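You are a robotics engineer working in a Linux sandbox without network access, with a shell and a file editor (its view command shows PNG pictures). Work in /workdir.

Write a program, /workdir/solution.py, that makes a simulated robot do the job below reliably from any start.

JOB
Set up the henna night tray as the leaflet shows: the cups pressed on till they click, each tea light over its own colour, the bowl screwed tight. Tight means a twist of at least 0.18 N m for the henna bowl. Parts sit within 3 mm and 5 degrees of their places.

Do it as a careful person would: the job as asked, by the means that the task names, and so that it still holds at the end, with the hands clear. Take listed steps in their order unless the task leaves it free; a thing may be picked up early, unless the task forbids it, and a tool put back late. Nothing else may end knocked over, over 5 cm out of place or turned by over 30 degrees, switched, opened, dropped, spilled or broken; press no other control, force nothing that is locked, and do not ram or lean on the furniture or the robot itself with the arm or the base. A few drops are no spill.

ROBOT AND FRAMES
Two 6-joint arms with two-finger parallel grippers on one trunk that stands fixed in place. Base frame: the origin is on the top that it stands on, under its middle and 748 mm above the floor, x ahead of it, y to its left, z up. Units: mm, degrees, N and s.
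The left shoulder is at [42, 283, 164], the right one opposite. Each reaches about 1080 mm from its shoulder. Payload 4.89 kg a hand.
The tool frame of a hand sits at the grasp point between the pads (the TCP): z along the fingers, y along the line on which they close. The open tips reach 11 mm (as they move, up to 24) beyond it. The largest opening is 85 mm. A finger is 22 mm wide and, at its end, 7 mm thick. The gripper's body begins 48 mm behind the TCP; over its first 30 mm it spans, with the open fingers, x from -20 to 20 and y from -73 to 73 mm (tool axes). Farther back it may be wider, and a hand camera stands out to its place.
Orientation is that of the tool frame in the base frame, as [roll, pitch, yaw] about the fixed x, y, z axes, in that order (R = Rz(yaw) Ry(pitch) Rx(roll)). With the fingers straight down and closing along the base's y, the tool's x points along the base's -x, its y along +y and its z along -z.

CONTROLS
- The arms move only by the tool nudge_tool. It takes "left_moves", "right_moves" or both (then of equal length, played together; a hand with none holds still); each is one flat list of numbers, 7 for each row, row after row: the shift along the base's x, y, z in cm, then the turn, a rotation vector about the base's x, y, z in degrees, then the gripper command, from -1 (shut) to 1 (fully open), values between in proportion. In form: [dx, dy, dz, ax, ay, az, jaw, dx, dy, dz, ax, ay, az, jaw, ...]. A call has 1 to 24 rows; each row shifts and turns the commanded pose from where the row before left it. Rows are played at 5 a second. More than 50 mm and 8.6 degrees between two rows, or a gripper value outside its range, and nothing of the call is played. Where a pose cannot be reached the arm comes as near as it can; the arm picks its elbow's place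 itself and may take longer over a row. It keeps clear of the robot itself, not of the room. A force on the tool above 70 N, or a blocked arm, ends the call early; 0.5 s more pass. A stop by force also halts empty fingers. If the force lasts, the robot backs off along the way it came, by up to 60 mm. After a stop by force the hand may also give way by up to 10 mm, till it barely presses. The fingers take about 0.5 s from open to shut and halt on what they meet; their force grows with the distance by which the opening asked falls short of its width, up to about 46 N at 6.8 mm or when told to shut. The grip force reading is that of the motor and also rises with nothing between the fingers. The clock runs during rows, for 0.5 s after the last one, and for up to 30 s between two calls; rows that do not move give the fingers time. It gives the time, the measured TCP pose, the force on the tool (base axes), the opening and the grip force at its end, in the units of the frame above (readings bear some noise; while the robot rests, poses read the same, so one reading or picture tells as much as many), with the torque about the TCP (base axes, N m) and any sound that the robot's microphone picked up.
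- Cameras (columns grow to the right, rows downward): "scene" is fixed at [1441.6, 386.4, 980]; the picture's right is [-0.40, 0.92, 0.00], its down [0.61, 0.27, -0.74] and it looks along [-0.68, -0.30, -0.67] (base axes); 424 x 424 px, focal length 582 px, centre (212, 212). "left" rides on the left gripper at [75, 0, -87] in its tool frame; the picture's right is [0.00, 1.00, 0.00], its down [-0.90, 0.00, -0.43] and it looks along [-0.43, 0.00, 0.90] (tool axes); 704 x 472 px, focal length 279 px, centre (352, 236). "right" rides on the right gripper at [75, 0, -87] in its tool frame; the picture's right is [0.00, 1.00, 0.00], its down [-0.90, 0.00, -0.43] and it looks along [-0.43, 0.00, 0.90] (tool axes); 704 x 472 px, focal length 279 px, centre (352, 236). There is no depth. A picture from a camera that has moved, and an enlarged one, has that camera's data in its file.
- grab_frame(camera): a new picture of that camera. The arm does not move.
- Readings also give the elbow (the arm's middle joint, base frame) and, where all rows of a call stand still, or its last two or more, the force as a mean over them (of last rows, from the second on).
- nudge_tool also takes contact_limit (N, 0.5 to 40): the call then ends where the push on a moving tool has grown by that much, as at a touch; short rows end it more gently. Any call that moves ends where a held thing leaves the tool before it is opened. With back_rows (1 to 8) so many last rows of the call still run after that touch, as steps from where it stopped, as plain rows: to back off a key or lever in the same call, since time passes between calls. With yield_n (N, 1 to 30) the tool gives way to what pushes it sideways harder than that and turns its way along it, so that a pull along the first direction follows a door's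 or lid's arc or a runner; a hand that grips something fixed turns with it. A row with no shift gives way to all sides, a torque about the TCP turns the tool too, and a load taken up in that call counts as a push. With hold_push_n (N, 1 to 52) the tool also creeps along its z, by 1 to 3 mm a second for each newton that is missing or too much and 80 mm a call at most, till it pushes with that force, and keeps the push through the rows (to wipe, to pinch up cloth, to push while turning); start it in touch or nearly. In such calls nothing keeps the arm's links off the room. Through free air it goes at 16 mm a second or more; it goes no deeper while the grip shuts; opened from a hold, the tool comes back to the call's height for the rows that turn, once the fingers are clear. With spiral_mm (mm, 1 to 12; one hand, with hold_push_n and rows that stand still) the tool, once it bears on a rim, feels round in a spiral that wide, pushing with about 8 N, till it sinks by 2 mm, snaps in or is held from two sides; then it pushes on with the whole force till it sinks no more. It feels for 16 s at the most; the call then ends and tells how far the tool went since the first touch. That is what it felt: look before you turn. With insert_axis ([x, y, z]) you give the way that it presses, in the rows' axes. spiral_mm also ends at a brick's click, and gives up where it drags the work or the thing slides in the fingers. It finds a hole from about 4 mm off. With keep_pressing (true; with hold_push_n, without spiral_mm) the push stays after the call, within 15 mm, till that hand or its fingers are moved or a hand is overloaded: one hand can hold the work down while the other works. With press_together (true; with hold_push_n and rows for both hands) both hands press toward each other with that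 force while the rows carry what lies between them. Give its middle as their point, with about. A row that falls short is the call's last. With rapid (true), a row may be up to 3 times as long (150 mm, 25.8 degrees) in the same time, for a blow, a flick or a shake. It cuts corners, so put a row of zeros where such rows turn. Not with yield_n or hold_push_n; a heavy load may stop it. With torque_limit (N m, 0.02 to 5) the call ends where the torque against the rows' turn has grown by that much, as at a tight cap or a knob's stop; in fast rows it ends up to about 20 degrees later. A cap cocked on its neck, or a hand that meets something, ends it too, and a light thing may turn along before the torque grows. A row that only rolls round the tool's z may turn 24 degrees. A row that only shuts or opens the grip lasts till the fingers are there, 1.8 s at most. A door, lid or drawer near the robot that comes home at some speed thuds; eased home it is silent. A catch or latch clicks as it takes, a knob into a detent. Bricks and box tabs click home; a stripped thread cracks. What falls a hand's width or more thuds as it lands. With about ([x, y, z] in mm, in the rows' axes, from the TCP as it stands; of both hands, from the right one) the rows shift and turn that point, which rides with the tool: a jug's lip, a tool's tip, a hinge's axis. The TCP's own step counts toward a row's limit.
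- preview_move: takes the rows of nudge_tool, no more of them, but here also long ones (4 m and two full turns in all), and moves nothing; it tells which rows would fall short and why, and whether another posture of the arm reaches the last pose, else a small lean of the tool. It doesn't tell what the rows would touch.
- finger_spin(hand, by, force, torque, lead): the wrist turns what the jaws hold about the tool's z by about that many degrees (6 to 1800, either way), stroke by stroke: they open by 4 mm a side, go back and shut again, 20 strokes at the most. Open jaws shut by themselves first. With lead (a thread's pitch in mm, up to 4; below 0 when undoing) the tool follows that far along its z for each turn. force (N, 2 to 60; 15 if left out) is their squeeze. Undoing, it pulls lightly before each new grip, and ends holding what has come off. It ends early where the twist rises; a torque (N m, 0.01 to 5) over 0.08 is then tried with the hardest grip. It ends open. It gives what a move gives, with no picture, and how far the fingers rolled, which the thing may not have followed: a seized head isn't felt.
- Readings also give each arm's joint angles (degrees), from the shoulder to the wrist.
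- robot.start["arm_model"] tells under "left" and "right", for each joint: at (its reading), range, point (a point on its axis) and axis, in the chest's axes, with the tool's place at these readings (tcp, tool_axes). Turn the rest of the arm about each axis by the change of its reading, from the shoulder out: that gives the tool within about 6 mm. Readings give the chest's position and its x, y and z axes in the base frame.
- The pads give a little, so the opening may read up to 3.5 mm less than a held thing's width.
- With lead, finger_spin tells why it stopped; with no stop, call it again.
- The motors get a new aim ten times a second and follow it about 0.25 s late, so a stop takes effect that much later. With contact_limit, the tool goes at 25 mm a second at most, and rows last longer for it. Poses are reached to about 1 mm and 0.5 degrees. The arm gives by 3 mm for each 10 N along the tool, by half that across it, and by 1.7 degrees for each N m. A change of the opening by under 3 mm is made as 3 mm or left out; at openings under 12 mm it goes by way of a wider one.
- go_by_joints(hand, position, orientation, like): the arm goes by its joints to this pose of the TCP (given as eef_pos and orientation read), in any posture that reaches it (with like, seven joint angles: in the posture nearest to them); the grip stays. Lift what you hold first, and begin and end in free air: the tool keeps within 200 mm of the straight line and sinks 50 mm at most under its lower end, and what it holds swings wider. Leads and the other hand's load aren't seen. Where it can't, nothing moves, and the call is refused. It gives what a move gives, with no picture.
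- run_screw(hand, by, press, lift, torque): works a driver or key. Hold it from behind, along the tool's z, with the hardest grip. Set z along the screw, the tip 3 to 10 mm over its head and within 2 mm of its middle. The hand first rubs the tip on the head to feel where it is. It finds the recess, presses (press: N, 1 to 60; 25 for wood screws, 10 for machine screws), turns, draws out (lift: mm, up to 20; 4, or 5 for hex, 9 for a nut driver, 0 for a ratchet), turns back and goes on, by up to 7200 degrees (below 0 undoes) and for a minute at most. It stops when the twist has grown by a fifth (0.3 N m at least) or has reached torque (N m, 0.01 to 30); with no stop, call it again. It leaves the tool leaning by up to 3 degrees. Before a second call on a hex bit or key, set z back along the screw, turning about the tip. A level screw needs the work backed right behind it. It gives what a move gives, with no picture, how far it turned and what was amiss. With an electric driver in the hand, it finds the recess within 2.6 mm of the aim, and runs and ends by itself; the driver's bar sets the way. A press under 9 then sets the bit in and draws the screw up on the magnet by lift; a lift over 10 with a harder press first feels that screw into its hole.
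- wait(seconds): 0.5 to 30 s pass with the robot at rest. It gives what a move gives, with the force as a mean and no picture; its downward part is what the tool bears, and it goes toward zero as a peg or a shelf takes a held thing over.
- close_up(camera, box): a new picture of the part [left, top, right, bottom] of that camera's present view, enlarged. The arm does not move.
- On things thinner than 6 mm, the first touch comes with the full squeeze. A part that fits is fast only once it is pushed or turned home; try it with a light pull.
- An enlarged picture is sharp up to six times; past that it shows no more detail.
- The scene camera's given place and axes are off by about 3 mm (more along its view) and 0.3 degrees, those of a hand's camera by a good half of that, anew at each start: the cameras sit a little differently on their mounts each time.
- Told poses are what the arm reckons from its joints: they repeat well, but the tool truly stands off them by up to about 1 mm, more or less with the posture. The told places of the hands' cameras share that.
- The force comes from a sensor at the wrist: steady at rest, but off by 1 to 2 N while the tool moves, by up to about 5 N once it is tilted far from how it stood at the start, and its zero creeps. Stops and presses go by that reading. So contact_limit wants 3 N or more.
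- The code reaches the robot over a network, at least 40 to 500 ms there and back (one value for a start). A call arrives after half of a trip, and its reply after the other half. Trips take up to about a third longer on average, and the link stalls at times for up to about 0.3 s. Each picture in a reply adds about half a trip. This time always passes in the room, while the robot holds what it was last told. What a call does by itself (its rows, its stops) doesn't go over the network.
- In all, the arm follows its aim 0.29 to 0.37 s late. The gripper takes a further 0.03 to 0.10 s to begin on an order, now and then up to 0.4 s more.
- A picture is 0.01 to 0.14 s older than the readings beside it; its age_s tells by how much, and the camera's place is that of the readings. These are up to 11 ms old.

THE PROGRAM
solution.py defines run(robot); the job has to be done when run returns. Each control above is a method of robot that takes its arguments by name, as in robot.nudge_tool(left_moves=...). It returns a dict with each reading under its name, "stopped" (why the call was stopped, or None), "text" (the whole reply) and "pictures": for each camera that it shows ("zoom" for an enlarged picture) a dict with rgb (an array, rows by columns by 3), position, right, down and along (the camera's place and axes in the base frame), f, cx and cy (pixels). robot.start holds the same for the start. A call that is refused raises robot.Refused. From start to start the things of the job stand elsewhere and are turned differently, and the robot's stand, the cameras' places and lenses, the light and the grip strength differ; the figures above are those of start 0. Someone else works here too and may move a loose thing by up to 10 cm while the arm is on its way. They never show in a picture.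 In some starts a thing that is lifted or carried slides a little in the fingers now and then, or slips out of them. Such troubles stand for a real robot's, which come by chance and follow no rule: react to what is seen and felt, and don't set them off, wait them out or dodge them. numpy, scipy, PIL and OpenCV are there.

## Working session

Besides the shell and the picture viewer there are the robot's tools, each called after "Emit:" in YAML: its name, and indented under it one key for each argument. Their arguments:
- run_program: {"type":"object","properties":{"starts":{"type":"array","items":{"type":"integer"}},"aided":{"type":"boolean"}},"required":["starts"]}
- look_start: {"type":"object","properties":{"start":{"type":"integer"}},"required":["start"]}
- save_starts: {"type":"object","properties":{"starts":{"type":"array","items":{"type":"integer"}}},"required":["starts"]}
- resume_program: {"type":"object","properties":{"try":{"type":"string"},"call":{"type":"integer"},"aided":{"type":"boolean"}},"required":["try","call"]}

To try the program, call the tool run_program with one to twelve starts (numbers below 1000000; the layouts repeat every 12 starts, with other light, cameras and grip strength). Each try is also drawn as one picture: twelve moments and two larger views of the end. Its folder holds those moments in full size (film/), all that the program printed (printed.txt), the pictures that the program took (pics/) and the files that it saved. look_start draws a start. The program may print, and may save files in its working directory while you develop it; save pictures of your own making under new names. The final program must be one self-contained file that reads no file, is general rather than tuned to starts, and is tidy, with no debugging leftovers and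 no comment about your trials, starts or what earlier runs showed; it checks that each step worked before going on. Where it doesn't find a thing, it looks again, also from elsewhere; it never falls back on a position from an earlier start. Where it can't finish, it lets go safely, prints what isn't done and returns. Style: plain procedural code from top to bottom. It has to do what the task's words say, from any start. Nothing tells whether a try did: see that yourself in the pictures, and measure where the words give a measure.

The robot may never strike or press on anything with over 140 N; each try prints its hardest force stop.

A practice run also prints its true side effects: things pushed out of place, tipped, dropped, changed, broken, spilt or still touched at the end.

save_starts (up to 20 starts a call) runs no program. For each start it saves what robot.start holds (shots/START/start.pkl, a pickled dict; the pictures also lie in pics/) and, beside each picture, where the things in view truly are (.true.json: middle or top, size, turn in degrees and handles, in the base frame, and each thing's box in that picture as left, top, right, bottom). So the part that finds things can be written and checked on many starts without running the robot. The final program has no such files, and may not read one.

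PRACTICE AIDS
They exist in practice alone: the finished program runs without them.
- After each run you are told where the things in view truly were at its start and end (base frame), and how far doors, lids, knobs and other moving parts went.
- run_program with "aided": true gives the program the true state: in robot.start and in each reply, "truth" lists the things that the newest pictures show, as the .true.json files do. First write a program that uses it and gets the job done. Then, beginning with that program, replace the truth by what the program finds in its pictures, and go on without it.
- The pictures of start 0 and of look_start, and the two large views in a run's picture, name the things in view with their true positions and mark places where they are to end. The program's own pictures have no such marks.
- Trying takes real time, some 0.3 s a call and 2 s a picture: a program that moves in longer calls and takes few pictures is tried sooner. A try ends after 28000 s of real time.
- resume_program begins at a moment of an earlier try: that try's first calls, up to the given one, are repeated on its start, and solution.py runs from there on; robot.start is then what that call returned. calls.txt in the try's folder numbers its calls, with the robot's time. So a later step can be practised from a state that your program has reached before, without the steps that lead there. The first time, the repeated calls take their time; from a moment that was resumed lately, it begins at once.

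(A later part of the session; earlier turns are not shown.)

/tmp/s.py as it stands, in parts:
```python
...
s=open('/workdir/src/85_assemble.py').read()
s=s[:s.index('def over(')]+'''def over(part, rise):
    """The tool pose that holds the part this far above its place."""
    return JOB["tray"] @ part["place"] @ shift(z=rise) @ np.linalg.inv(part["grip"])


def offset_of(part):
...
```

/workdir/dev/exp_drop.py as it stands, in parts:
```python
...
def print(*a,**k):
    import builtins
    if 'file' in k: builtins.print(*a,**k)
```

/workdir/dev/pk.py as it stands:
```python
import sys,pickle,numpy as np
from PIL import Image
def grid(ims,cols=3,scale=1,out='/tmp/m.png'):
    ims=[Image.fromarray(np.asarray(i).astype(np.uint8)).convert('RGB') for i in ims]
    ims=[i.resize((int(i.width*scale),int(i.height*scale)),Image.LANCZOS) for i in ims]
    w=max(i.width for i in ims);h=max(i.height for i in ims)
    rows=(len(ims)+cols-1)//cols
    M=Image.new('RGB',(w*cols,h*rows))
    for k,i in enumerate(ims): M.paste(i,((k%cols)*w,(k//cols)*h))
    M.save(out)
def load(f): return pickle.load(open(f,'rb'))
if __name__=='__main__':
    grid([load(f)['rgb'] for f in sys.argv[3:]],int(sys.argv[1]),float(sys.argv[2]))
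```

```bash
cd /workdir && cat src/70_survey.py src/62_room.py
```

```text
# ---------------------------------------------------------------- the tray, the leaflet, the mats

LEVEL = (20, 20, 10, 1e-3, 1e-3, 10)     # the slack of a thing that is known to stand level
ON_TABLE = (8, 8, 1e-3, 1e-3, 1e-3, 3)
FREE = (20, 20, 10, 10, 10, 10)
CLOSE = (2, 1.5, 1, 0.7, 0.5, 0.5)       # the reaches of a fit that begins close to its goal


def spot_tray(view, middle, half):
    """The tray's rough pose from its colours, and how well they agree (0 to 1)."""
    points, rgb, _ = overhead(view, middle, half, 3)
    span = np.arange(-129, 130, 3)
    x, y = np.meshgrid(span, span)

    def share(colour, where):
        kernel = np.float32(where / where.sum())
        return cv2.filter2D(masks[colour], -1, kernel, borderType=cv2.BORDER_CONSTANT)

    masks = {colour: np.float32(has_colour(rgb, colour)) for colour in ("pink", "green", "yellow")}
    best = (None, -1.0)
    for yaw in bearing(JOB["tray"][:3, 0]) + np.arange(-90, 90, 3):
        reach = [apart((x, y), PEG_RING * heading(yaw + 45 + 90 * k)) for k in range(4)]
        ring = (np.abs(np.hypot(x, y) - 102) < 24) & (np.min(reach, axis=0) > 36)
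        score = (share("pink", np.minimum(reach[0], reach[2]) < 33)
                 + share("green", np.minimum(reach[1], reach[3]) < 33) + share("yellow", ring)) / 3
        if score.max() > best[1]:
            best = shift(*points.reshape(-1, 3)[score.argmax()]) @ turn(z=yaw), score.max()
    return best


def fit_tray(view, rough):
    """The tray's pose and support in a view, from a pose that may be some mm off."""
    eye, best = view["eye"][:3, 3], (rough, 0.0)
    nearer = unit(eye - rough[:3, 3])
    for rise, yaw, x, y in itertools.product((0, 8, -8), (0, 2.5, -2.5), (0, 4, -4), (0, 4, -4)):
        start = shift(*(rise * nearer + (x, y, 0))) @ rough @ turn(z=yaw)
        best = best_of([best, fit("tray", start, [view], LEVEL, (5, 4, 3, 3, 2, 1.5, 1, 0.7))])
        if best[1] > 0.7:
            break
    return best


def spot_leaflet(views):
    """The leaflet's rough pose: where, facing the tray, paper best fills its outline."""
    inside, outside = (leaflet_edges(inset, 40)[:, :3] for inset in (10, -10))
    papers = [cv2.blur(np.where(view["clear"], np.float32(has_colour(view["rgb"], "paper")) - 0.5, 0), (3, 3))
              for view in views]
    places = np.array(list(itertools.product(range(-250, 251, 10), range(120, 380, 8), [0])))
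    foot, best = JOB["tray"] @ shift(z=-FLOOR), (None, -np.inf)
    for yaw in range(0, 360, 3):
        facing = foot @ turn(z=yaw)
        score = sum(sign * sample(paper, project(view, apply(facing, places[:, None] + border))).mean(axis=1)
                    for view, paper in zip(views, papers) for sign, border in ((1, inside), (-1, outside)))
        if score.max() > best[1]:
            best = facing @ shift(*places[score.argmax()]), score.max()
    return best[0]


def leaflet_blocks(pose):
    sheet = pose @ turn(x=LEAFLET_SLOPE) @ shift(y=LEAFLET_HEIGHT / 2)
    return {"sheet": block(-3, 1, 0, LEAFLET_WIDTH / 2 + 2, LEAFLET_HEIGHT / 2 + 2, sheet),
            "foot": block(0, 2, 0, LEAFLET_WIDTH / 2, LEAFLET_FOOT / 2, pose @ shift(y=LEAFLET_FOOT / 2))}


def set_leaflet(pose):
    JOB["leaflet"] = pose
    JOB["fixtures"].update(leaflet_blocks(pose))


def find_leaflet(views):
    set_leaflet(fit("leaflet", spot_leaflet(views), views, ON_TABLE, (10, 8, 6, 4, 3, 2))[0])


def find_mats(views):
    """The blue mats near the tray, as blocks."""
    middle, tint, mats = apply(JOB["tray"], (0, 0, MAT - FLOOR)), 0, []
    for view in views:
        points, rgb, seen = overhead(view, middle, 560, 2)
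        rgb = cv2.blur(rgb, (3, 3))
        tint = np.maximum(tint, rgb @ (-0.7, 0, 1) * (has_colour(rgb, "blue") & seen))
    blue = ndimage.binary_opening(tint > 0, iterations=3)
    labels, count = ndimage.label(ndimage.binary_closing(blue, iterations=3))
    for patch in sorted((labels == k + 1 for k in range(count)), key=np.sum, reverse=True):
        patch = ndimage.binary_opening(patch & (tint > 0.6 * np.median(tint[patch])), iterations=5)
        if patch.sum() > 2500 and len(mats) < 2:
            (x, y), sides, yaw = cv2.minAreaRect(np.float32(points[patch][:, :2]))
            if apart((x, y), middle) < 450:
                pose = shift(x, y, JOB["table"]) @ turn(z=yaw)
                mats.append(block(0, MAT, 0, sides[0] / 2 + 5, sides[1] / 2 + 5, pose))
    JOB["mats"] = mats
    JOB["fixtures"].update(enumerate(mats))


def set_tray(pose):
    """Takes up a new pose of the tray; the parts that are set on it go along."""
    for part in JOB["parts"]:
        if part["state"] == "set":
            part["pose"] = pose @ np.linalg.inv(JOB["tray"]) @ part["pose"]
    JOB["tray"] = pose


def calibrate(camera, sights):
    """Finds how the camera sits on its mount, from pairs of a view and the tray's pose in it.

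    The hands' cameras also settle where the tray is; the scene camera has to agree with that.
    """
    tray, marks, seen = JOB["tray"], MODELS["tray"]["edges"][::12, :3], []
    if camera == "scene":
        slack = (*[1e-2] * 6, 3, 3, 5, 0.3, 0.3, 0.3)
    else:
        slack = (*LEVEL, 2, 2, 2.5, 0.15, 0.15, 0.15)
    for view, pose in sights:
        pose, _ = fit("tray", pose, [view], FREE, (1, 0.7, 0.5, 0.5))
        seen.append((view["told"], apply(np.linalg.inv(view["eye"]) @ pose, marks)))

    def unpack(numbers):
        numbers = numbers * slack
        return nudged(tray, numbers[:6], tray[:3, 3]), shift(*numbers[6:9]) @ turn(*numbers[9:])

    def misses(numbers):
        pose, mount = unpack(numbers)
        gaps = [apply(told @ mount, local) - apply(pose, marks) for told, local in seen]
        return np.r_[np.ravel(gaps), 0.4 * numbers]

    result = least_squares(misses, np.zeros(12))
    if np.sqrt(np.mean(result.fun[:-12] ** 2)) > 1.2:
        raise Setback(f"the {camera} camera's sights of the tray disagree")
    pose, JOB["mount"][camera] = unpack(result.x)
    set_tray(pose)
    JOB["table"] = pose[2, 3] - FLOOR


def calibrate_hand(hand):
    """Looks at the tray with the hand turned and leaning in several ways."""
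    park(OTHER[hand])
    sights = []
    for swing, lean in ((-95, 0), (-30, 22), (30, -22), (95, 0)):
        middle = JOB["tray"][:3, 3]
        yaw = bearing(apply(MIRROR[hand], SHOULDER) - middle) + swing
        room = surroundings(hand)
        poses = (shift(*middle) @ turn(*share * lean * JOB["leaflet"][:3, 1])
                 @ pointing_down((0, 0, height), yaw) @ shift(-25)
                 for share in (1, 0.6, 0) for height in (160, 200, 260))
        pose = next((pose for pose in poses if clearance(room, hand, pose, 85) > 12), None)
        if pose is None:
            continue
        travel(hand, pose)
        view = look(hand)
        tray, borne = fit_tray(view, spot_tray(view, middle, 300)[0])
        if borne > 0.5:
            set_tray(tray)
            sights.append((view, tray))
    if len(sights) < 2:
        raise Setback(f"the {hand} camera did not get a good sight of the tray")
    calibrate(hand, sights)


def calibrate_scene():
    middle = JOB["tray"][:3, 3]
    view = look("scene", middle, 150)
    tray, borne = fit_tray(view, spot_tray(view, middle, 200)[0])
    if borne < 0.4:
        raise Setback("the scene camera did not get a good sight of the tray")
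    calibrate("scene", [(view, tray)])


def find_tray():
    """Looks all over the table for the tray, if need be with the hands turned; gives the views."""
    for swing in (0, 70, -140, 70):
        for hand in HANDS:
            raise_hand(hand, swing)
        views = [look(camera) for camera in ("scene", *HANDS)]
        tray, agreement = best_of(spot_tray(view, np.array([450, 0, 0]), 600) for view in views)
        if agreement > 0.3:
            JOB["tray"], JOB["table"] = tray, tray[2, 3] - FLOOR
            return views
    raise Setback("the tray is not in sight")


def get_bearings():
    """Finds the tray, the leaflet and the mats, and calibrates the three cameras."""
    views = find_tray()
    find_leaflet(views)
    hands = sorted(HANDS, key=lambda hand: -apart(apply(MIRROR[hand], SHOULDER), JOB["leaflet"][:3, 3]))
    calibrate_hand(hands[0])
    park(hands[0])
    calibrate_scene()
    views[0] = look("scene")
    find_mats(views[:1])
    calibrate_hand(hands[1])
    find_leaflet([{**view, "eye": view["told"] @ JOB["mount"][view["camera"]]} for view in views])
    JOB["leaflet home"] = JOB["leaflet"]


def viewpoints(middle, radius, height):
    """Poses from which a hand's camera overlooks a round patch, with the share that it sees."""
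    span = np.linspace(-radius, radius, 9)
    spots = middle + np.array([(x, y, 0) for x in span for y in span if np.hypot(x, y) <= radius])
    for hand in HANDS:
        room = surroundings(hand, other_joints=rest_joints(OTHER[hand]))
        for yaw, aside in itertools.product(range(0, 360, 30), ((0, 0), (0, 90), (0, -90), (-70, 0))):
            pose = pointing_down(middle + height * UP, yaw) @ shift(*aside)
            if clearance(room, hand, pose, 85) > 8:
                bodies = robot_bodies(hand, joints_for(hand, pose))
                view = screened(blank_view(hand, pose @ HAND_CAMERA), bodies)
                yield hand, pose, in_sight(view, spots).mean()


def overlook(middle, radius, height=240):
    """Views of a round patch: two from a hand's camera at different places, and the scene's."""
    options, views, eyes = list(viewpoints(middle, 0.85 * radius, height)), [], []

    def merit(option):
        hand, pose, share = option
        spread = min([140] + [apart((pose @ HAND_CAMERA)[:3, 3], eye) for eye in eyes])
        effort = np.abs(joints_for(hand, pose) - joints_now(hand)) @ (1, 1, 1, 0, 0, 0.3)
        return share + spread / 300 - effort / 1500

    while options and len(views) < 2:
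        hand, pose, _ = options.pop(int(np.argmax([merit(option) for option in options])))
        park(OTHER[hand])
        JOB["jaw"][hand] = 85.0
        travel(hand, pose)
        views.append(look(hand, middle, radius))
        eyes.append(views[-1]["eye"][:3, 3])
    drawings = apply(JOB["leaflet"], leaflet_edges(25)[:, :3])
    return [screened(view, [drawings]) for view in views + [look("scene", middle, radius)]]


# ---------------------------------------------------------------- keeping clear
# The robot is taken as balls, rows [centre, radius]. The things are taken as blocks
# (pose, half length, half width, rounding, half height): boxes with round upright edges.

def balls(start, end, radius):
    """A rod made of overlapping balls."""
    count = int(np.linalg.norm(np.subtract(end, start)) / radius * 1.3) + 2
    return np.c_[np.linspace(start, end, count), np.full(count, radius)]


def posed_balls(pose, rods):
    return np.c_[apply(pose, rods[:, :3]), rods[:, 3]]


def gap(some, others):
    return (cdist(some[:, :3], others[:, :3]) - some[:, 3:] - others[:, 3]).min()


def block(low, high, rounding, half_length=0.0, half_width=0.0, pose=np.eye(4)):
    return pose @ shift(z=(low + high) / 2), half_length, half_width, rounding, (high - low) / 2


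COLUMN = balls(SHOULDER * (1, 1, 0), SHOULDER, 64)
LINKS = [np.vstack([balls((0, 0, 0), (0, 156, 0), 61), balls((0, 138, 0), (0, 138, 400), 50),
                    balls((0, 138, 80), (0, 138, 105), 51)]),
         np.vstack([balls((0, 20, 0), (0, 150, 0), 60), balls((0, 7, 0), (0, 7, 392), 42)]),
         np.vstack([balls((0, -15, 0), (0, 134, 0), 42), balls((-15, 134, 0), (100, 134, 0), 42)])]
MAST = np.vstack([balls((0, 0, 0), (0, 0, 30), 56), balls((15, 0, 65), (-85, 0, 65), 38),
                  balls((-20, 0, 90), (-180, 0, 800), 24)])
BLOCKS = {
    "cup": [block(0, 24, 24.5)],
    "light": [block(0, 16, 19)],
    "pillar": [block(0, 62, 17)],
    "carrier": [block(0, 5, 14.5, SOCKET_RING, 0), block(0, 5, 14.5, 0, SOCKET_RING), block(0, 18, 14)],
    "bowl": [block(0, 11, 16), block(11, 40, 28.5)],
    "lid": [block(0, 12, 28.5), block(12, 20, 20), block(20, 38, 8)],
    "cone": [block(0, 120, 12)],
    "tray": [block(-FLOOR, 0, TRAY_RADIUS), block(0, ROD_TOP, 6)]
            + [block(0, 11, 0, 4, 26, turn(z=22.5 * k) @ shift(132)) for k in range(16)]
            + [block(0, 8, 4, pose=peg_place(k)) for k in range(4)]
            + [block(0, 8, 10, pose=turn(z=90 * k) @ shift(SOCKET_RING)) for k in range(4)],
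}


@functools.lru_cache(maxsize=None)
def gripper_balls(width):
    """The hand with its camera and its plug box, and the fingers, in the tool's frame."""
    half, tip = width / 2, tip_reach(width)
    finger = np.vstack([balls((-7, half + 3.5, tip - 4), (7, half + 3.5, tip - 4), 4),
                        balls((-5, half + 6, tip - 12), (5, half + 6, tip - 12), 6.5),
                        balls((0, half + 9, tip - 22), (0, half + 9, tip - 32), 11),
                        balls((0, half + 13, tip - 46), (0, half + 15, tip - 58), 17)])
    palm = np.vstack([balls((0, 0, -88), (0, 0, -HAND_LENGTH), 40),
                      balls((0, -32 - 0.4 * half, -63), (0, 32 + 0.4 * half, -63), 24),
                      balls((80, 0, -98), (50, 0, -115), 30),
                      balls((-42, 0, -108), (-42, 0, -140), 26)])
    return palm, np.vstack([finger, finger * (1, -1, 1, 1)])


def arm_balls(hand, joints, width):
    """The column, upper arm, forearm, wrist, hand and fingers of an arm."""
    frames = link_frames(hand, joints)
    links = [COLUMN, *LINKS, *gripper_balls(round(width))]
    return [posed_balls(*link) for link in zip([MIRROR[hand], *frames, frames[3]], links)]


def packed(blocks):
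    return {"frames": np.linalg.inv([piece[0] for piece in blocks])[:, :3],
            "sizes": np.array([piece[1:] for piece in blocks]).T[..., None]}


def things_on_table(without=None):
    """The arms' plates, the fixtures, the tray and the parts, as blocks; less a part or "leaflet"."""
    plates = [block(0, 8, 0, 110, 110, shift(*apply(MIRROR[hand], SHOULDER)[:2], JOB["table"]))
              for hand in HANDS]
    fixtures = [piece for name, piece in JOB["fixtures"].items()
                if without != "leaflet" or name not in ("sheet", "foot")]
    things = [("tray", JOB["tray"])] + [(part["kind"], part["pose"]) for part in JOB["parts"]
                                        if part is not without and part["state"] != "held"]
    pieces = [(pose @ piece[0], *piece[1:]) for kind, pose in things for piece in BLOCKS[kind]]
    return plates + fixtures + pieces


def surroundings(hand, without=None, other_joints=None):
    """All that this arm has to keep clear of, the other arm included."""
    other = OTHER[hand]
    joints = joints_now(other) if other_joints is None else other_joints
    return {**packed([block(-100, JOB["table"], 3000), *things_on_table(without)]),
            "other": np.vstack(arm_balls(other, joints, JOB["jaw"][other]))}


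def block_gaps(room, rods):
    """For each block, the gap to the nearest ball; a centre inside counts by its depth from the side."""
    x, y, z = np.abs(room["frames"] @ np.c_[rods[:, :3], np.ones(len(rods))].T).swapaxes(0, 1)
    half_length, half_width, rounding, half_height = room["sizes"]
    x, y, z = x - half_length, y - half_width, z - half_height
    aside = np.where((x > 0) & (y > 0), np.hypot(x, y), np.maximum(x, y)) - rounding
    return (np.where(z > 0, np.hypot(np.maximum(aside, 0), z), aside) - rods[:, 3]).min(axis=1)


def block_gap(room, rods):
    return block_gaps(room, rods).min()


def body_gap(room, limbs):
    """The room to spare beyond what the robot itself keeps between an arm and its body."""
    column, upper, fore, wrist, palm, fingers = limbs
    trunk, whole = np.vstack([column, upper]), np.vstack(limbs[1:])
    return min(gap(wrist, trunk) - 38, gap(palm, trunk) - 34, gap(palm, fore) - 10,
               gap(fingers, column) - 22, gap(fingers, upper) - 31,
               gap(whole, room["other"]) - 54, gap(whole, MAST) - 8)


def clearance(room, hand, pose, width, load=None, margin=0):
    """The room to spare with the tool at this pose; below 0 where it may not go.

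    The margin is the further distance that the hand is to keep from the things.
    """
    joints = joints_for(hand, pose)
    if joints is None:
        return -100.0
    column, upper, fore, wrist, palm, fingers = arm_balls(hand, joints, width)
    if load is not None:
        fingers = np.vstack([fingers, posed_balls(pose, load)])
    return min(body_gap(room, [column, upper, fore, wrist, palm, fingers]), block_gap(room, upper),
               block_gap(room, np.vstack([fore, wrist, palm])) - 6 - margin,
               block_gap(room, fingers) - 1 - margin,
               *(np.linalg.norm(difference(pose, barred)) - 20 for barred in JOB["barred"][hand]))
```

```bash
cd /workdir && cat src/72_search.py dev/cones.py dev/vz.py dev/hooks.py
```

```text
# ---------------------------------------------------------------- finding the parts
# A part is a dict of kind, colour, pose, state (loose, held or set) and the fingers' play round it.
# Once it is taken, it has its hand and its grip, which is its pose in the tool's frame. Once it is
# set, it has its place in the tray's frame and the number of its step; "fastened" marks that it has
# been pressed or screwed on and may not be lifted again.

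# The tilts at which each kind may come to rest, the likeliest first.
RESTING = {"cup": (0, 20, 60, 180, 40, 80, 160, 100), "light": (0, 17, 90, 35, 55),
           "pillar": (0, 90, 15, 80, 70), "carrier": (0, 6, 14, 22), "bowl": (0, 61, 18, 80, 45, 180),
           "lid": (0, 12, 130, 30, 112, 148), "cone": (0, 85, 93, 14, 102, 76, 111, 26, 64, 50, 38)}
# The kinds that are not of brass: their colours, and the lines on which these show.
COLOURS = {"light": ("pink", "green"), "pillar": ("red",), "cone": ("green",)}
COLOURED = {"light": circle_edge(9, 14), "pillar": circle_edge(8, 37), "cone head": circle_edge(5, 106),
            "cone": np.vstack([circle_edge(5, 106, spacing=5), line_edge(20 * UP, 68 * UP, 4)])}


def centre_of(kind, pose):
    return apply(pose, (0, 0, MODELS[kind]["height"] / 2))


def shape_of(kind, pose):
    """A standing cone shows only its head; the rest is in the rack or the carrier."""
    return "cone head" if kind == "cone" and tilt_of(pose) < 32 else kind


def missing_kinds():
    known = [part["kind"] for part in JOB["parts"]]
    return [kind for kind, count in COUNTS.items() if known.count(kind) < count]


def forget(part):
    JOB["parts"] = [other for other in JOB["parts"] if other is not part]
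    JOB["last seen"][part["kind"]] = centre_of(part["kind"], part["pose"])
    JOB["searched"][part["kind"]] = []


def doubt(part):
    """Forgets a part; a new find at its place will need better proof."""
    forget(part)
    JOB["refuted"].append(centre_of(part["kind"], part["pose"]))


def is_taken(kind, pose, without=None):
    """Whether a known part is where this one would be."""
    def size(kind):
        return min(MODELS[kind]["radius"], MODELS[kind]["height"] / 2)

    def overlaps(part):
        here, there = centre_of(kind, pose), centre_of(part["kind"], part["pose"])
        nesting = 12 if part["state"] == "set" and part["kind"] != kind else 5
        return (np.linalg.norm(here - there) < size(kind) + size(part["kind"]) - nesting
                or part["state"] == "loose" and apart(here, there) < 25)

    return any(overlaps(part) for part in JOB["parts"] if part is not without)


def add_maps(view, middle):
    """Gives the view its maps for the search: of the colours, and of the edges in eight directions.

    The latter tell how much more of an edge there is near each pixel than farther off.
    """
    if "edges" in view:
        return
    pixel, maps = np.linalg.norm(middle - view["eye"][:3, 3]) / view["f"], []
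    near = cv2.getStructuringElement(cv2.MORPH_ELLIPSE, (2 * int(1.6 / pixel + 0.7) + 1,) * 2)
    for cos, sin, _ in map(heading, np.arange(0, 180, 22.5)):
        strength = edge_strength(view["slopes"], -sin, cos) ** 2
        edge = cv2.dilate(np.float32(strength / (strength + 80)), near)
        edge = edge - 0.8 * cv2.blur(edge, (int(28 / pixel),) * 2)
        maps.append(np.where(view["clear"], edge, np.float32(0.2)))
    view["edges"] = np.array(maps)
    for kind, colours in COLOURS.items():
        masks = [has_colour(view["rgb"], colour) for colour in colours]
        view[kind] = np.any([*masks, view["clear"] == 0], axis=0)


def resting_pose(kind, tilt):
    """The pose of a part that lies at this tilt on the ground, with its centre over the origin."""
    pose = turn(y=tilt)
    lowest = (np.array(SECTIONS[kind]) @ (pose[2, 0], pose[2, 2])).min()
    return shift(-pose[0, 2] * MODELS[kind]["height"] / 2, 0, -lowest) @ pose


def attitudes(kind, tilt):
    """All the ways in which a part may lie at this tilt; a dropped one may lie on other things."""
    grounds = {0, MAT}
    if kind in JOB["last seen"] and tilt < 25:
        grounds |= {FLOOR + place[2, 3] for name, _, place in steps() if name == kind}
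    if kind in JOB["last seen"] and kind == "cone" and 75 < tilt < 95:
        grounds |= {2 * MAT, RACK_TOP}
    spins = range(0, 90, 5) if kind == "carrier" else [0]
    step = {"carrier": 45, "cone": 5 if tilt > 20 else 20}.get(kind, 15 if 30 < tilt < 150 else 30)
    return [shift(z=JOB["table"] + ground) @ turn(z=yaw) @ resting_pose(kind, tilt) @ turn(z=spin)
            for ground in grounds for yaw in (range(0, 360, step) if tilt % 180 else [0]) for spin in spins]


def square_grid(half, step):
    span = np.arange(-half + step / 2, half, step)
    return np.dstack([*np.meshgrid(span, span), np.zeros((len(span),) * 2)]).reshape(-1, 3)


def pixels_at(view, points, offsets):
    """For each offset, the rows and columns at which the points show."""
    middle = points.mean(axis=0)
    pixels, moves = project(view, points), project(view, middle + offsets) - project(view, middle) + 0.5
    return tuple(np.clip(pixels[:, k] + moves[:, k, None], 0, size - 1).astype(int)
                 for k, size in zip((1, 0), view["clear"].shape))


def edge_scores(kind, pose, views, offsets):
    """For each offset of the pose, how much of the outline has an edge of the views near it."""
    scores = []
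    for view in views:
        edges = outline(shape_of(kind, pose), pose, view["eye"][:3, 3], 90)
        ways = project(view, edges[:, :3] + edges[:, 3:]) - project(view, edges[:, :3])
        rows, columns = pixels_at(view, edges[:, :3], offsets)
        scores.append(view["edges"][np.round(bearing(ways.T) / 22.5).astype(int) % 8, rows, columns])
    return np.mean([score.mean(axis=1) for score in scores], axis=0)


def colour_allows(kind, pose, views, offsets):
    """For each offset of the pose, whether the colours there would do for this kind."""
    if kind not in COLOURS:
        return np.ones(len(offsets), bool)
    points = apply(pose, COLOURED[shape_of(kind, pose)][::3, :3])
    return np.mean([view[kind][pixels_at(view, points, offsets)] for view in views], axis=(0, 2)) > 0.35


def likely_poses(kind, poses, views, middle, radius, without=None):
    """The best scores and poses among these poses, each shifted all over a round patch."""
    found, offsets = [], square_grid(45, 2.5)
    for view in views:
        add_maps(view, middle)
    for tile in middle * (1, 1, 0) + square_grid(45 * np.ceil(radius / 45), 90):
        for pose in poses if apart(tile, middle) < radius + 30 else ():
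            pose, scores = shift(*tile) @ pose, np.zeros(len(offsets))
            allowed = colour_allows(kind, pose, views, offsets)
            if not allowed.any():
                continue
            scores[allowed] = edge_scores(kind, pose, views, offsets[allowed])
            peaks = (scores == ndimage.maximum_filter(scores.reshape(36, 36), 7).ravel()) & (scores > 0.22)
            found += [(score, shift(*offset) @ pose) for score, offset in zip(scores[peaks], offsets[peaks])]
    best = []
    for score, pose in reversed(ranked(found)):
        if len(best) < 12 and not is_taken(kind, pose, without):
            if sum(apart(centre_of(kind, pose), centre_of(kind, other)) < 12 for _, other in best) < 2:
                best.append((score, pose))
    return best


def climb(kind, pose, views):
    """Tips and shifts a pose step by step for as long as its edge score grows; gives both."""
    offsets, angle, best = square_grid(2.25, 1.5), 2.5 if kind == "cone" else 5, (pose, -1.0)
    moves = np.diag([0, 0, 2, angle, angle, angle])[1:]
    for _ in range(8):
        for move in np.vstack([moves, -moves[1:]]):
            trial = nudged(pose, move, centre_of(kind, pose))
            scores = edge_scores(kind, trial, views, offsets)
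            best = best_of([best, (shift(*offsets[scores.argmax()]) @ trial, scores.max())])
        if best[0] is pose:
            break
        pose = best[0]
    return best


def colour_share(kind, pose, views, colour):
    """How much of the part's body has this colour in the views."""
    points = apply(pose, COLOURED[shape_of(kind, pose)][:, :3])
    shown = [has_colour(sample(view["rgb"], project(view, points)[None])[0], colour)[in_sight(view, points)]
             for view in views]
    return np.concatenate([*shown, [False]]).mean()


def sight_of(kind, pose, view):
    return in_sight(view, apply(pose, MODELS[shape_of(kind, pose)]["edges"][:, :3])).mean()


def evidence_for(kind, pose, view):
    """The share of a part that is in sight; less for a brass rim seen edge on, which any line fits."""
    openness = abs(unit(apply(pose, MODELS[kind]["edges"][:, :3]) - view["eye"][:3, 3]) @ pose[:3, 2])
    return sight_of(kind, pose, view) * (1 if kind in COLOURS else min(1, 0.3 + 7 * np.median(openness)))


def settle(kind, rough, views):
    """A part's pose from a rough one, and its support, each view being allowed a small error."""
    best, shape = (rough, 0.0), shape_of(kind, rough)
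    lean = 0.3 if tilt_of(rough) < 3 and kind != "cone" else 8
    for reaches in ((2, 1.6, 1.3, 1, 0.8), (3.5, 3, 2.5, 2, 1.6, 1.3, 1, 0.8)):
        pose, _ = fit(shape, rough, views, (3, 3, 2, lean, lean, 8), reaches)
        shares = [sight_of(kind, pose, view) for view in views]
        borne = [fit(shape, pose, [view], [0.5] * 6, (1.2, 0.8, 0.6))[1] * max(share, 0.6)
                 for view, share in zip(views, shares)]
        best = best_of([best, (pose, sum(borne) / max(sum(shares), 0.8))])
    return best


def detect(kind, tilt, views, middle, radius):
    """The parts of this kind and about this tilt that the views seem to show, with their merits."""
    found = []
    for score, rough in likely_poses(kind, attitudes(kind, tilt), views, middle, radius):
        if tilt:
            rough, score = climb(kind, rough, views)
        pose, borne = settle(kind, rough, views)
        shares = [(colour_share(kind, pose, views, colour), colour) for colour in COLOURS.get(kind, ())]
        share, colour = max(shares, default=(0.8, None))
        merit = score + borne + 0.5 * (share - 0.8)
        if kind == "cone" and abs(tilt_of(pose) - 90) < 15:
            merit += 0.25                                       # little else looks like a lying cone
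        evidence = sum(evidence_for(kind, pose, view) for view in views)
        if evidence < 1.3:
            merit = min(merit, 0.45 + 0.35 * min(evidence, 1) + merit / 20)
        merit -= 0.15 * sum(np.linalg.norm(centre_of(kind, pose) - place) < 8 for place in JOB["refuted"])
        if share > 0.4:
            found.append((merit, dict(kind=kind, pose=pose, colour=colour, state="loose", play=PLAY)))
    return found


def is_wanted(part):
    return part["kind"] in missing_kinds() and not is_taken(part["kind"], part["pose"])


def take_stock(patches):
    """Brings the list of parts up to date from patches (views, middle, radius).

    Gives the places where a part that is still missing might be, the likeliest first.
    """
    for views, _, _ in patches:
        for part in JOB["parts"]:
            kind, pose = part["kind"], part["pose"]
            if part["state"] == "loose" and sum(sight_of(kind, pose, view) for view in views) > 1.5:
                if settle(kind, pose, views)[1] < 0.4:
                    forget(part)
    found, last = [], max(map(len, RESTING.values())) - 1
    for rank in range(last + 1):
        found += [item for kind in missing_kinds() if rank < len(RESTING[kind])
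                  for patch in patches for item in detect(kind, RESTING[kind][rank], *patch)]
        for merit, part in reversed(ranked(found)):
            if merit > (0.94 if rank == last else 1.05 if rank else 1.0) and is_wanted(part):
                JOB["parts"].append(part)
    return [centre_of(part["kind"], part["pose"]) for merit, part in reversed(ranked(found))
            if merit > 0.6 and is_wanted(part)]


def mark_rack():
    """Takes the rack to run under the standing cones."""
    feet = np.array([apply(part["pose"], (0, 0, 90)) for part in JOB["parts"]
                     if shape_of(part["kind"], part["pose"]) == "cone head" and part["state"] == "loose"])
    if len(feet) == COUNTS["cone"]:
        along = np.linalg.svd(feet - feet.mean(axis=0))[2][0]
        pose = shift(*feet.mean(axis=0)[:2], JOB["table"]) @ turn(z=bearing(along))
        JOB["fixtures"]["rack"] = block(0, RACK_TOP + 2, 0, 104, 15, pose)


def seek(kind, hints=()):
    """Looks at one place after another till no part of this kind is missing."""
    tray, visited, hints = JOB["tray"][:3, 3], JOB["searched"].setdefault(kind, []), list(hints)
    mats = [mat[0][:3, 3] for mat in JOB["mats"]] or [tray]
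    last = [JOB["last seen"][kind]] if kind in JOB["last seen"] else []
    rings = ((last, 0, 360), (last, 210, 60), (mats, 0, 360), (mats, 210, 60), (last + mats, 390, 30))
    places = [anchor + reach * heading(angle) for anchors, reach, step in rings
              for anchor in anchors for angle in range(0, 360, step)]
    while kind in missing_kinds() and len(visited) < 60 and (hints or places):
        hinted = bool(hints)
        middle, radius = np.r_[(hints or places).pop(0)[:2], JOB["table"] + 20], 90 if hinted else 170
        is_new = all(apart(middle, place) > size / 2 or radius < size for place, size in visited)
        if is_new and apart(middle, tray) < 620:
            visited.append((middle, radius))
            found = take_stock([(overlook(middle, radius, 180), middle, radius)])
            hints += [] if hinted else found[:1]


def survey():
    """Finds all parts, on and round the mats."""
    middles = [mat[0][:3, 3] for mat in JOB["mats"]]
    lowest = min(JOB["aim"].values(), key=lambda pose: pose[2, 3])
    middles.sort(key=lambda middle: apart(middle, lowest[:3, 3]))
    patches = [(overlook(middle, 230), middle, 260) for middle in middles]
    if patches:
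        find_mats([view for views, _, _ in patches for view in views])
    hints = take_stock(patches)[:3]
    for kind in missing_kinds():
        seek(kind, hints)
    mark_rack()
from vz import *
import re,os
def cases():
    out=[]
    for d in sorted(glob.glob('runs/0[2-9]*_start*')):
        if int(d[5:8])<22 or not os.path.exists(d+'/log.txt') or not glob.glob(d+'/v*.pk'): continue
        run=(int(d[5:8]),d.split('start')[1]); cur=None
        for l in open(d+'/log.txt'):
            if '> line_up (<cone' in l: cur=dict(run=run,views=[],borne=[],grips=[],spiral=0,lower=None,seat=[]); out.append(cur)
            elif '> line_up' in l or '> pick' in l: cur=None
            if cur is None: continue
            m=re.search(r'= measure_grip .*v(\d+)\) -> None borne ([\d.]+) (.*)',l)
            if m: cur['views'].append(int(m[1])); cur['borne'].append(float(m[2])); cur['grips'].append(m[3].strip())
            if 'spiral_mm' in l: cur['spiral']+=1
            if 'LOWER' in l: cur['lower']=np.array(l.split('[')[-1].strip(']\n').split(),float); cur['last']=prev
            m=re.search(r'v(\d+) .*SEAT (\w+) cone \[(.*)\] (\S+) (\S+)',l)
            if m: cur['seat'].append((int(m[1]),m[2],np.array(m[3].split(),float),float(m[4]),float(m[5])))
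            prev=l
    return out
if __name__=='__main__':
    C=[c for c in cases() if c['lower'] is not None]; print(len(C))
    L=np.array([c['lower'] for c in C]); print('z',np.percentile(L[:,2],[0,1,2,5,25,50,75,95,99,100])); print('xy',np.percentile(np.hypot(*L[:,:2].T),[50,90,95,99,100]))
    print('borne',np.percentile([c['borne'][0] for c in C],[0,2,5,10,25,50,75]))
    sh=[]
    for c in C:
        s=None
        if c['seat']:
            v=lv(c['run'],c['seat'][0][0]); p=max((p for p in JOB['parts'] if p['state']=='set' and p['kind']=='cone'),key=lambda p:p.get('step',0))
            s=colour_share('cone',JOB['tray']@p['place'],[v],'green'); sh.append(s)
        if c['lower'][2]<-2 or c['spiral'] or (s or 0)<.4: print(c['run'],c['views'],c['borne'],[g.split(']')[1].split('/')[0] for g in c['grips']],c['spiral'],c['lower'],'TOUCH' in c['last'],[(x[1],x[2][2],x[4]) for x in c['seat']][:1],round(s or 0,2))
    print(np.percentile(sh,[0,1,2,5,25,50]))
import sys,glob,pickle,types
import numpy as np, cv2
from pk import grid,load
np.set_printoptions(suppress=True,linewidth=200,precision=2)
exec(compile(''.join(open(f).read() for f in sorted(glob.glob('/workdir/src/*.py'))),'all','exec'),globals())
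def draw(view,kind,pose,im=None,reach=.8):
    im=np.ascontiguousarray(view['rgb']).copy() if im is None else im
    P,N,g,px,_=match_edges(view,kind,pose,reach)
    for q,gg in zip(project(view,P),g):
        cv2.circle(im,tuple((q*16).round().astype(int).tolist()),20,(0,255,255) if abs(gg)<.3+.6*px else (255,255,255),-1,cv2.LINE_AA,4)
    return im
def pp(pose): return '%s tilt %.1f az %.0f yaw %.1f'%(pose[:3,3].round(2),tilt_of(pose),bearing(pose[:3,2]),bearing(pose[:3,0]))
def resid(kind,pose,views):
    out={}
    for v in views:
        P,N,g,px,_=match_edges(v,kind,pose,1.0); L=apply(np.linalg.inv(pose),P); n=N@pose[:3,:3]
        for l,nn,gg in zip(L,n,g):
            r=np.hypot(*l[:2])
            if np.isfinite(gg): out.setdefault((round(r,1),round(l[2],1)),[]).append((nn[:2]@l[:2]/r,nn[2],gg))
    for k,v in out.items():
        v=np.array(v)
        if len(v)>12:
            w=np.ones(len(v))
            for i in range(8):
                s=np.linalg.lstsq(np.r_[v[:,:2]*w[:,None],np.eye(2)*.3],np.r_[v[:,2]*w,0,0],rcond=None)[0]; e=v[:,:2]@s-v[:,2]; w=1/(1+(e/.15)**2)**.5
            print('   ',tuple(map(float,k)),len(v),'dr,dz',s,'res %.2f'%np.median(abs(e)))
def rundir(run): return sorted(glob.glob('/workdir/runs/%03d_start%s'%(run if isinstance(run,tuple) else (run,'*'))))[0]
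def lv(run,n,job=True):
    d=load('%s/v%03d.pk'%(rundir(run),n))
    d['rgb']=cv2.imdecode(d['png'],-1); d['clear']=cv2.imdecode(d['cpng'],-1); d['slopes']=slopes(d['rgb'])
    if job: JOB.update(d['job'])
    return d
def nviews(run): return len(glob.glob(rundir(run)+'/v*.pk'))
KN={'candle cup':'cup','tea light':'light','turned pillar':'pillar','cone carrier':'carrier','henna bowl':'bowl','domed lid':'lid','bridal henna cone':'cone','henna tray':'tray'}
def truth(run):
    t=load(rundir(run)+'/truth.pk')
    return t
def crop(view,centre,rad,things=(),size=360):
    c=project(view,centre); d=(centre-view['eye'][:3,3])@view['eye'][:3,2]; h=rad*view['f']/max(d,1); k=size/2/h
    M=np.array([[k,0,size/2-k*c[0]],[0,k,size/2-k*c[1]]])
    im=cv2.warpAffine(view['rgb'],M,(size,size),flags=cv2.INTER_CUBIC); cl=cv2.warpAffine(view['clear'],M,(size,size),flags=cv2.INTER_NEAREST)
    im[cl==0]=im[cl==0]//2+np.uint8([0,0,90])
    for kind,pose in things:
        P,N,g,px,_=match_edges(view,kind,pose,.8)
        for q,gg in zip(project(view,P)*k+M[:,2],g):
            cv2.circle(im,tuple((q*16).round().astype(int).tolist()),16,(0,255,255) if abs(gg)<.3+.6*px else (255,255,255),-1,cv2.LINE_AA,4)
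    return im
M15={'right':shift(-.27,-.59,-2.3)@turn(-.09,.12,-.17),'left':shift(.73,.17,1.2)@turn(-.04,.16,-.11)}
def oldview(f,cam):
    p=load(f); told=told_place(p); rgb=np.ascontiguousarray(p['rgb'])
    return {'rgb':rgb,'slopes':slopes(rgb),'eye':told@M15[cam],'f':p['f'],'middle':np.array([p['cx'],p['cy']])-.5,'clear':np.ones(rgb.shape[:2],np.uint8),'p':p}
def why(room,hand,pose,width):
    j=joints_for(hand,pose)
    if j is None: return (-100,'ik')
    column,upper,fore,wrist,palm,fingers=arm_balls(hand,j,width); trunk=np.vstack([column,upper]); whole=np.vstack([upper,fore,wrist,palm,fingers])
    return min((round(float(v),1),k) for k,v in dict(wt=gap(wrist,trunk)-38,pt=gap(palm,trunk)-34,ft=gap(fingers,trunk)-22,pf=gap(palm,fore)-10,oth=gap(whole,room["other"])-54,mast=gap(whole,MAST)-8,up=block_gap(room,upper),fore=block_gap(room,fore)-6,wr=block_gap(room,wrist)-6,palm=block_gap(room,palm)-6,fing=block_gap(room,fingers)-1).items())
JOB['barred']={h:[] for h in HANDS}

# ======== dev hooks
import pickle as _pk, time as _time, sys as _sys, traceback as _tb
_D={'n':0,'v':0,'t0':_time.time(),'log':None}
np.set_printoptions(suppress=True,linewidth=200,precision=2)
def pp(pose): return '%s t%.1f/%.0f y%.1f'%(pose[:3,3].round(1).tolist(),tilt_of(pose),bearing(pose[:3,2]),bearing(pose[:3,0]))
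def log(*a):
    if _D['log'] is None: _D['log']=open('log.txt','w',buffering=1)
    print('[%d v%d %.0fs r%.0f]'%(_D['n'],_D['v'],JOB.get('reading',{}).get('time_s',0),_time.time()-_D['t0']),*a,file=_D['log'])
def _short(x):
    if isinstance(x,np.ndarray): return pp(x) if x.shape==(4,4) else (str(x.round(2).tolist()) if x.size<9 else 'arr')
    if isinstance(x,dict): return ('v%d'%x.get('id',-1) if 'rgb' in x else '<%s %s %s %s>'%(x['kind'],x.get('colour') or '',x.get('state'),pp(x['pose'])) if 'kind' in x else 'reply' if 'text' in x else '{'+', '.join(f'{k}:{_short(v)}' for k,v in list(x.items())[:8])+'}')
    if isinstance(x,(list,tuple)): return '('+', '.join(map(_short,x[:8]))+')'
    if isinstance(x,(float,np.floating)): return '%.2f'%x
    if callable(x): return x.__name__
    return str(x)
def _state(): return {k:v for k,v in JOB.items() if k not in('robot',)}
_command=command
def command(control,**kw):
    _D['n']+=1
    r=_command(control,**kw)
    if 'left_eef_pos' in r:
        h=kw.get('hand') or ('left' if 'left_moves' in kw else 'right' if 'right_moves' in kw else _D.get('h','left')); _D['h']=h
        extra=[l[:230] for l in r['text'].split('\n') if not l.startswith(('time_s','left_','right_','chest','left joints','right joints'))]
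        extra=[l.replace('the force on the tool changed by as much as was asked','TOUCH').replace("; the commanded pose now lies on the row's line, as far along as the tool got",'') for l in extra]
        log('   .',control[:6],h[0],len(kw.get(h+'_moves',[]))//7,{k:v for k,v in kw.items() if 'moves' not in k and k!='hand'} or '',r[h+'_eef_pos'],r[h+'_orientation'],'F',r[h+'_contact_force'],'Mz',r[h+'_moment'][2],'w',r[h+'_width'],r[h+'_finger_force'],extra or '')
    return r
_look=look
def look(*a,**kw):
    v=_look(*a,**kw); _D['v']+=1; v['id']=_D['v']
    d={k:x for k,x in v.items() if k not in('slopes','rgb','clear')}
    d['png']=cv2.imencode('.png',v['rgb'])[1]; d['cpng']=cv2.imencode('.png',v['clear'])[1]; d['job']=_state(); d['call']=_D['n']
    _pk.dump(d,open('v%03d.pk'%_D['v'],'wb'))
    return v
def _wrap(name):
    f=globals().get(name)
    if f is None: return
    def g(*a,**kw):
        if name in _ENTER: log('>',name,_short(a))
        try: r=f(*a,**kw)
        except Exception as e:
            if not getattr(e,'_logged',0): log('!!',name,repr(e), '' if isinstance(e,Setback) else _tb.format_exc()); e._logged=1
            raise
        if r is not None or name not in _ENTER: log('=',name,_short(a),'->',_short(r),('borne %.2f'%JOB.pop('borne') if 'borne' in JOB else ''),pp(JOB['tray']) if name=='measure_tray' else pp(a[0]['grip']) if name=='measure_grip' else '')
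        return r
    g.__name__=name
    globals()[name]=g
_fit0=fit
def fit(*a,**k):
    r=_fit0(*a,**k); JOB['borne']=max(r[1],JOB.get('borne',0)) if _D.get('lastkind')==a[0] else r[1]; _D['lastkind']=a[0]; return r
_is_seated=is_seated
def is_seated(p):
    r=_is_seated(p); log('SEAT',r,p['kind'],offset_of(p),round(tilt_of(p['pose']),2),round(JOB.pop('borne',0),2)); return r
_insert=insert
def insert(p):
    _insert(p); log('LOWER',offset_of(p))
_detect=detect
def detect(*a):
    r=_detect(*a)
    for m,p in r: p['merit']=m
    return r
_ENTER='make_room put_leaflet_back put_down line_up back_off calibrate_hand overlook pick set_aside mount_part press_cup screw_bowl seek let_go put_back'.split()
for _n in _ENTER+'spot_tray fit_tray calibrate travel_ choose_grasp measure measure_grip measure_tray seat_error take_stock measure_leaflet tighten'.split(): _wrap(_n)

def checkpoint(name):
    _pk.dump((_state(),_D['n'],_D['v']),open('ck_%s.pk'%name,'wb')); log('CHECKPOINT',name,'call',_D['n'])
def restore(robot,path):
    st,_D['n'],_D['v']=_pk.loads(path); JOB.update(st); JOB['robot']=robot; JOB['last seen']=JOB.get('last seen') if isinstance(JOB.get('last seen'),dict) else {}
_cmd2=command
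def command(control,**kw):
    if _time.time()-_D['t0']>2100: raise RuntimeError('dev time guard')
    return _cmd2(control,**kw)
```

Emit:
save_starts:
  starts: [229,1001,1002,1003,1004,1005,1006,1007,1008,1009,1010,1011,1012,1021,1033,1045,1057,1069,1081,1093]

```text
shots/229: start.pkl, pics/000_scene.true.json, pics/000_right.true.json, pics/000_left.true.json
shots/1001: start.pkl, pics/000_scene.true.json, pics/000_right.true.json, pics/000_left.true.json
shots/1002: start.pkl, pics/000_scene.true.json, pics/000_right.true.json, pics/000_left.true.json
shots/1003: start.pkl, pics/000_scene.true.json, pics/000_right.true.json, pics/000_left.true.json
shots/1004: start.pkl, pics/000_scene.true.json, pics/000_right.true.json, pics/000_left.true.json
shots/1005: start.pkl, pics/000_scene.true.json, pics/000_right.true.json, pics/000_left.true.json
shots/1006: start.pkl, pics/000_scene.true.json, pics/000_right.true.json, pics/000_left.true.json
shots/1007: start.pkl, pics/000_scene.true.json, pics/000_right.true.json, pics/000_left.true.json
start 1008: the simulator could not run this start; take another
shots/1009: start.pkl, pics/000_scene.true.json, pics/000_right.true.json, pics/000_left.true.json
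shots/1010: start.pkl, pics/000_scene.true.json, pics/000_right.true.json, pics/000_left.true.json
start 1011: the simulator could not run this start; take another
start 1012: the simulator could not run this start; take another
shots/1021: start.pkl, pics/000_scene.true.json, pics/000_right.true.json, pics/000_left.true.json
shots/1033: start.pkl, pics/000_scene.true.json, pics/000_right.true.json, pics/000_left.true.json
shots/1045: start.pkl, pics/000_scene.true.json, pics/000_right.true.json, pics/000_left.true.json
shots/1057: start.pkl, pics/000_scene.true.json, pics/000_right.true.json, pics/000_left.true.json
shots/1069: start.pkl, pics/000_scene.true.json, pics/000_right.true.json, pics/000_left.true.json
shots/1081: start.pkl, pics/000_scene.true.json, pics/000_right.true.json, pics/000_left.true.json
shots/1093: start.pkl, pics/000_scene.true.json, pics/000_right.true.json, pics/000_left.true.json
```

```bash
cd /workdir && cat > dev/sp.py <<'E'
from vz import *
import os
for d in sorted(glob.glob('shots/*'),key=lambda d:int(d.split('/')[1])):
    try: s=load(d+'/start.pkl')
    except Exception as e: continue
    print(d.split('/')[1], np.array(s['left_joint angles']).round().astype(int), np.array(s['left_eef_pos']).round().astype(int), np.array(s['right_joint angles']).round().astype(int), np.array(s['right_eef_pos']).round().astype(int))
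E
./py dev/sp.py
```

```text
0 [ 8 -2  0 98 96 90  8] [514 224 307] [ 8 -1  0 91 90 90  8] [ 518 -217  351]
1 [ 18 -21   0 114  93  90  18] [340 187 298] [ 0 15  0 84 99 90  0] [ 654 -282  272]
4 [ 5 -5  0 95 91 90  5] [504 246 340] [ 0 15  0 84 99 90  0] [ 653 -282  272]
5 [  6   6   0  96 102  90   6] [575 230 262] [ 0 14  0 84 99 90  0] [ 653 -281  272]
6 [  4  -5   0 104  99  90   4] [501 252 285] [10  0  0 89 89 90 10] [ 522 -205  351]
7 [ 14 -32   0 135 131  90  14] [374 202 272] [ 0 15  0 84 99 90  0] [ 654 -282  272]
8 [ 11   2   0  99 102  90  11] [527 192 265] [ 0 15  0 84 99 90  0] [ 654 -282  272]
10 [12 12  0 83 95 90 12] [600 172 301] [  3  -6   0 105  99  90   2] [ 493 -267  286]
11 [23  0  0 87 87 90 23] [462 107 365] [ 2 -8  0 95 87 90  2] [ 491 -272  363]
13 [ 15 -24   0 119  95  90  15] [328 208 277] [ 0 14  0 84 98 90  0] [ 654 -282  277]
14 [  7  -2   0 102 101  90   7] [514 226 274] [ 11 -13   0 103  90  90  11] [ 425 -212  336]
15 [ 8 -2  0 99 98 90  8] [514 224 294] [ 9  0  0 91 91 90  9] [ 521 -208  340]
21 [-4 14  0 85 99 90 -4] [657 325 275] [ 0 14  0 84 98 90  0] [ 653 -281  275]
23 [24  1  0 86 88 90 24] [465  94 362] [ 1 -8  0 96 87 90  1] [ 487 -278  362]
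229 [157 -95   0 117  22  90 157] [172 612 247] [ 0 14  0 84 98 90  0] [ 654 -282  277]
1001 [ 2 -8  0 96 88 90  2] [490 272 357] [ 0 15  0 84 99 90  0] [ 654 -282  272]
1002 [ 6 -3  0 92 89 90  6] [509 236 354] [11  1  0 90 92 90 11] [ 526 -194  336]
1003 [ 17 -20   0  90  71  90  17] [335 198 451] [ 0 15  0 84 99 90  0] [ 654 -282  272]
1004 [10  0  0 94 94 90 10] [522 206 317] [ 0 15  0 84 99 90  0] [ 653 -282  272]
1005 [  2  -8   0 104  96  90   2] [490 274 300] [ 0 15  0 84 99 90  0] [ 653 -282  272]
1006 [15  6  0 82 88 90 15] [541 150 360] [  4  -6   0 100  94  90   4] [ 498 -258  320]
1007 [15  6  0 81 87 90 15] [539 153 368] [ -2 -11   0 105  94  90  -2] [ 475 -298  311]
1009 [ 18 -20   0 103  82  90  18] [341 185 372] [ 0 15  0 84 99 90  0] [ 654 -282  272]
1010 [  6  -3   0 101  98  90   6] [507 241 293] [ 10 -14   0 103  89  90  10] [ 420 -222  341]
1021 [ 21 -17   0 102  85  90  21] [352 163 365] [ 0 14  0 84 99 90  0] [ 653 -281  272]
1033 [ 19 -20   0 110  90  90  19] [345 180 322] [ 0 15  0 84 99 90  0] [ 653 -282  272]
1045 [ 21 -17   0 109  92  90  21] [352 164 315] [ 0 15  0 84 99 90  0] [ 653 -282  272]
1057 [ 11 -12   0 111  99  90  11] [426 210 274] [ 0 15  0 84 99 90  0] [ 654 -282  275]
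1069 [ 14 -27   0 119  92  90  14] [321 220 286] [ 0 14  0 83 97 90  0] [ 654 -282  287]
1081 [ 21 -17   0 111  94  90  21] [352 163 303] [ 0 15  0 84 99 90  0] [ 654 -282  272]
1093 [  3  -6   0 100  94  90   3] [496 260 316] [ 0 15  0 84 99 90  0] [ 654 -282  272]
```

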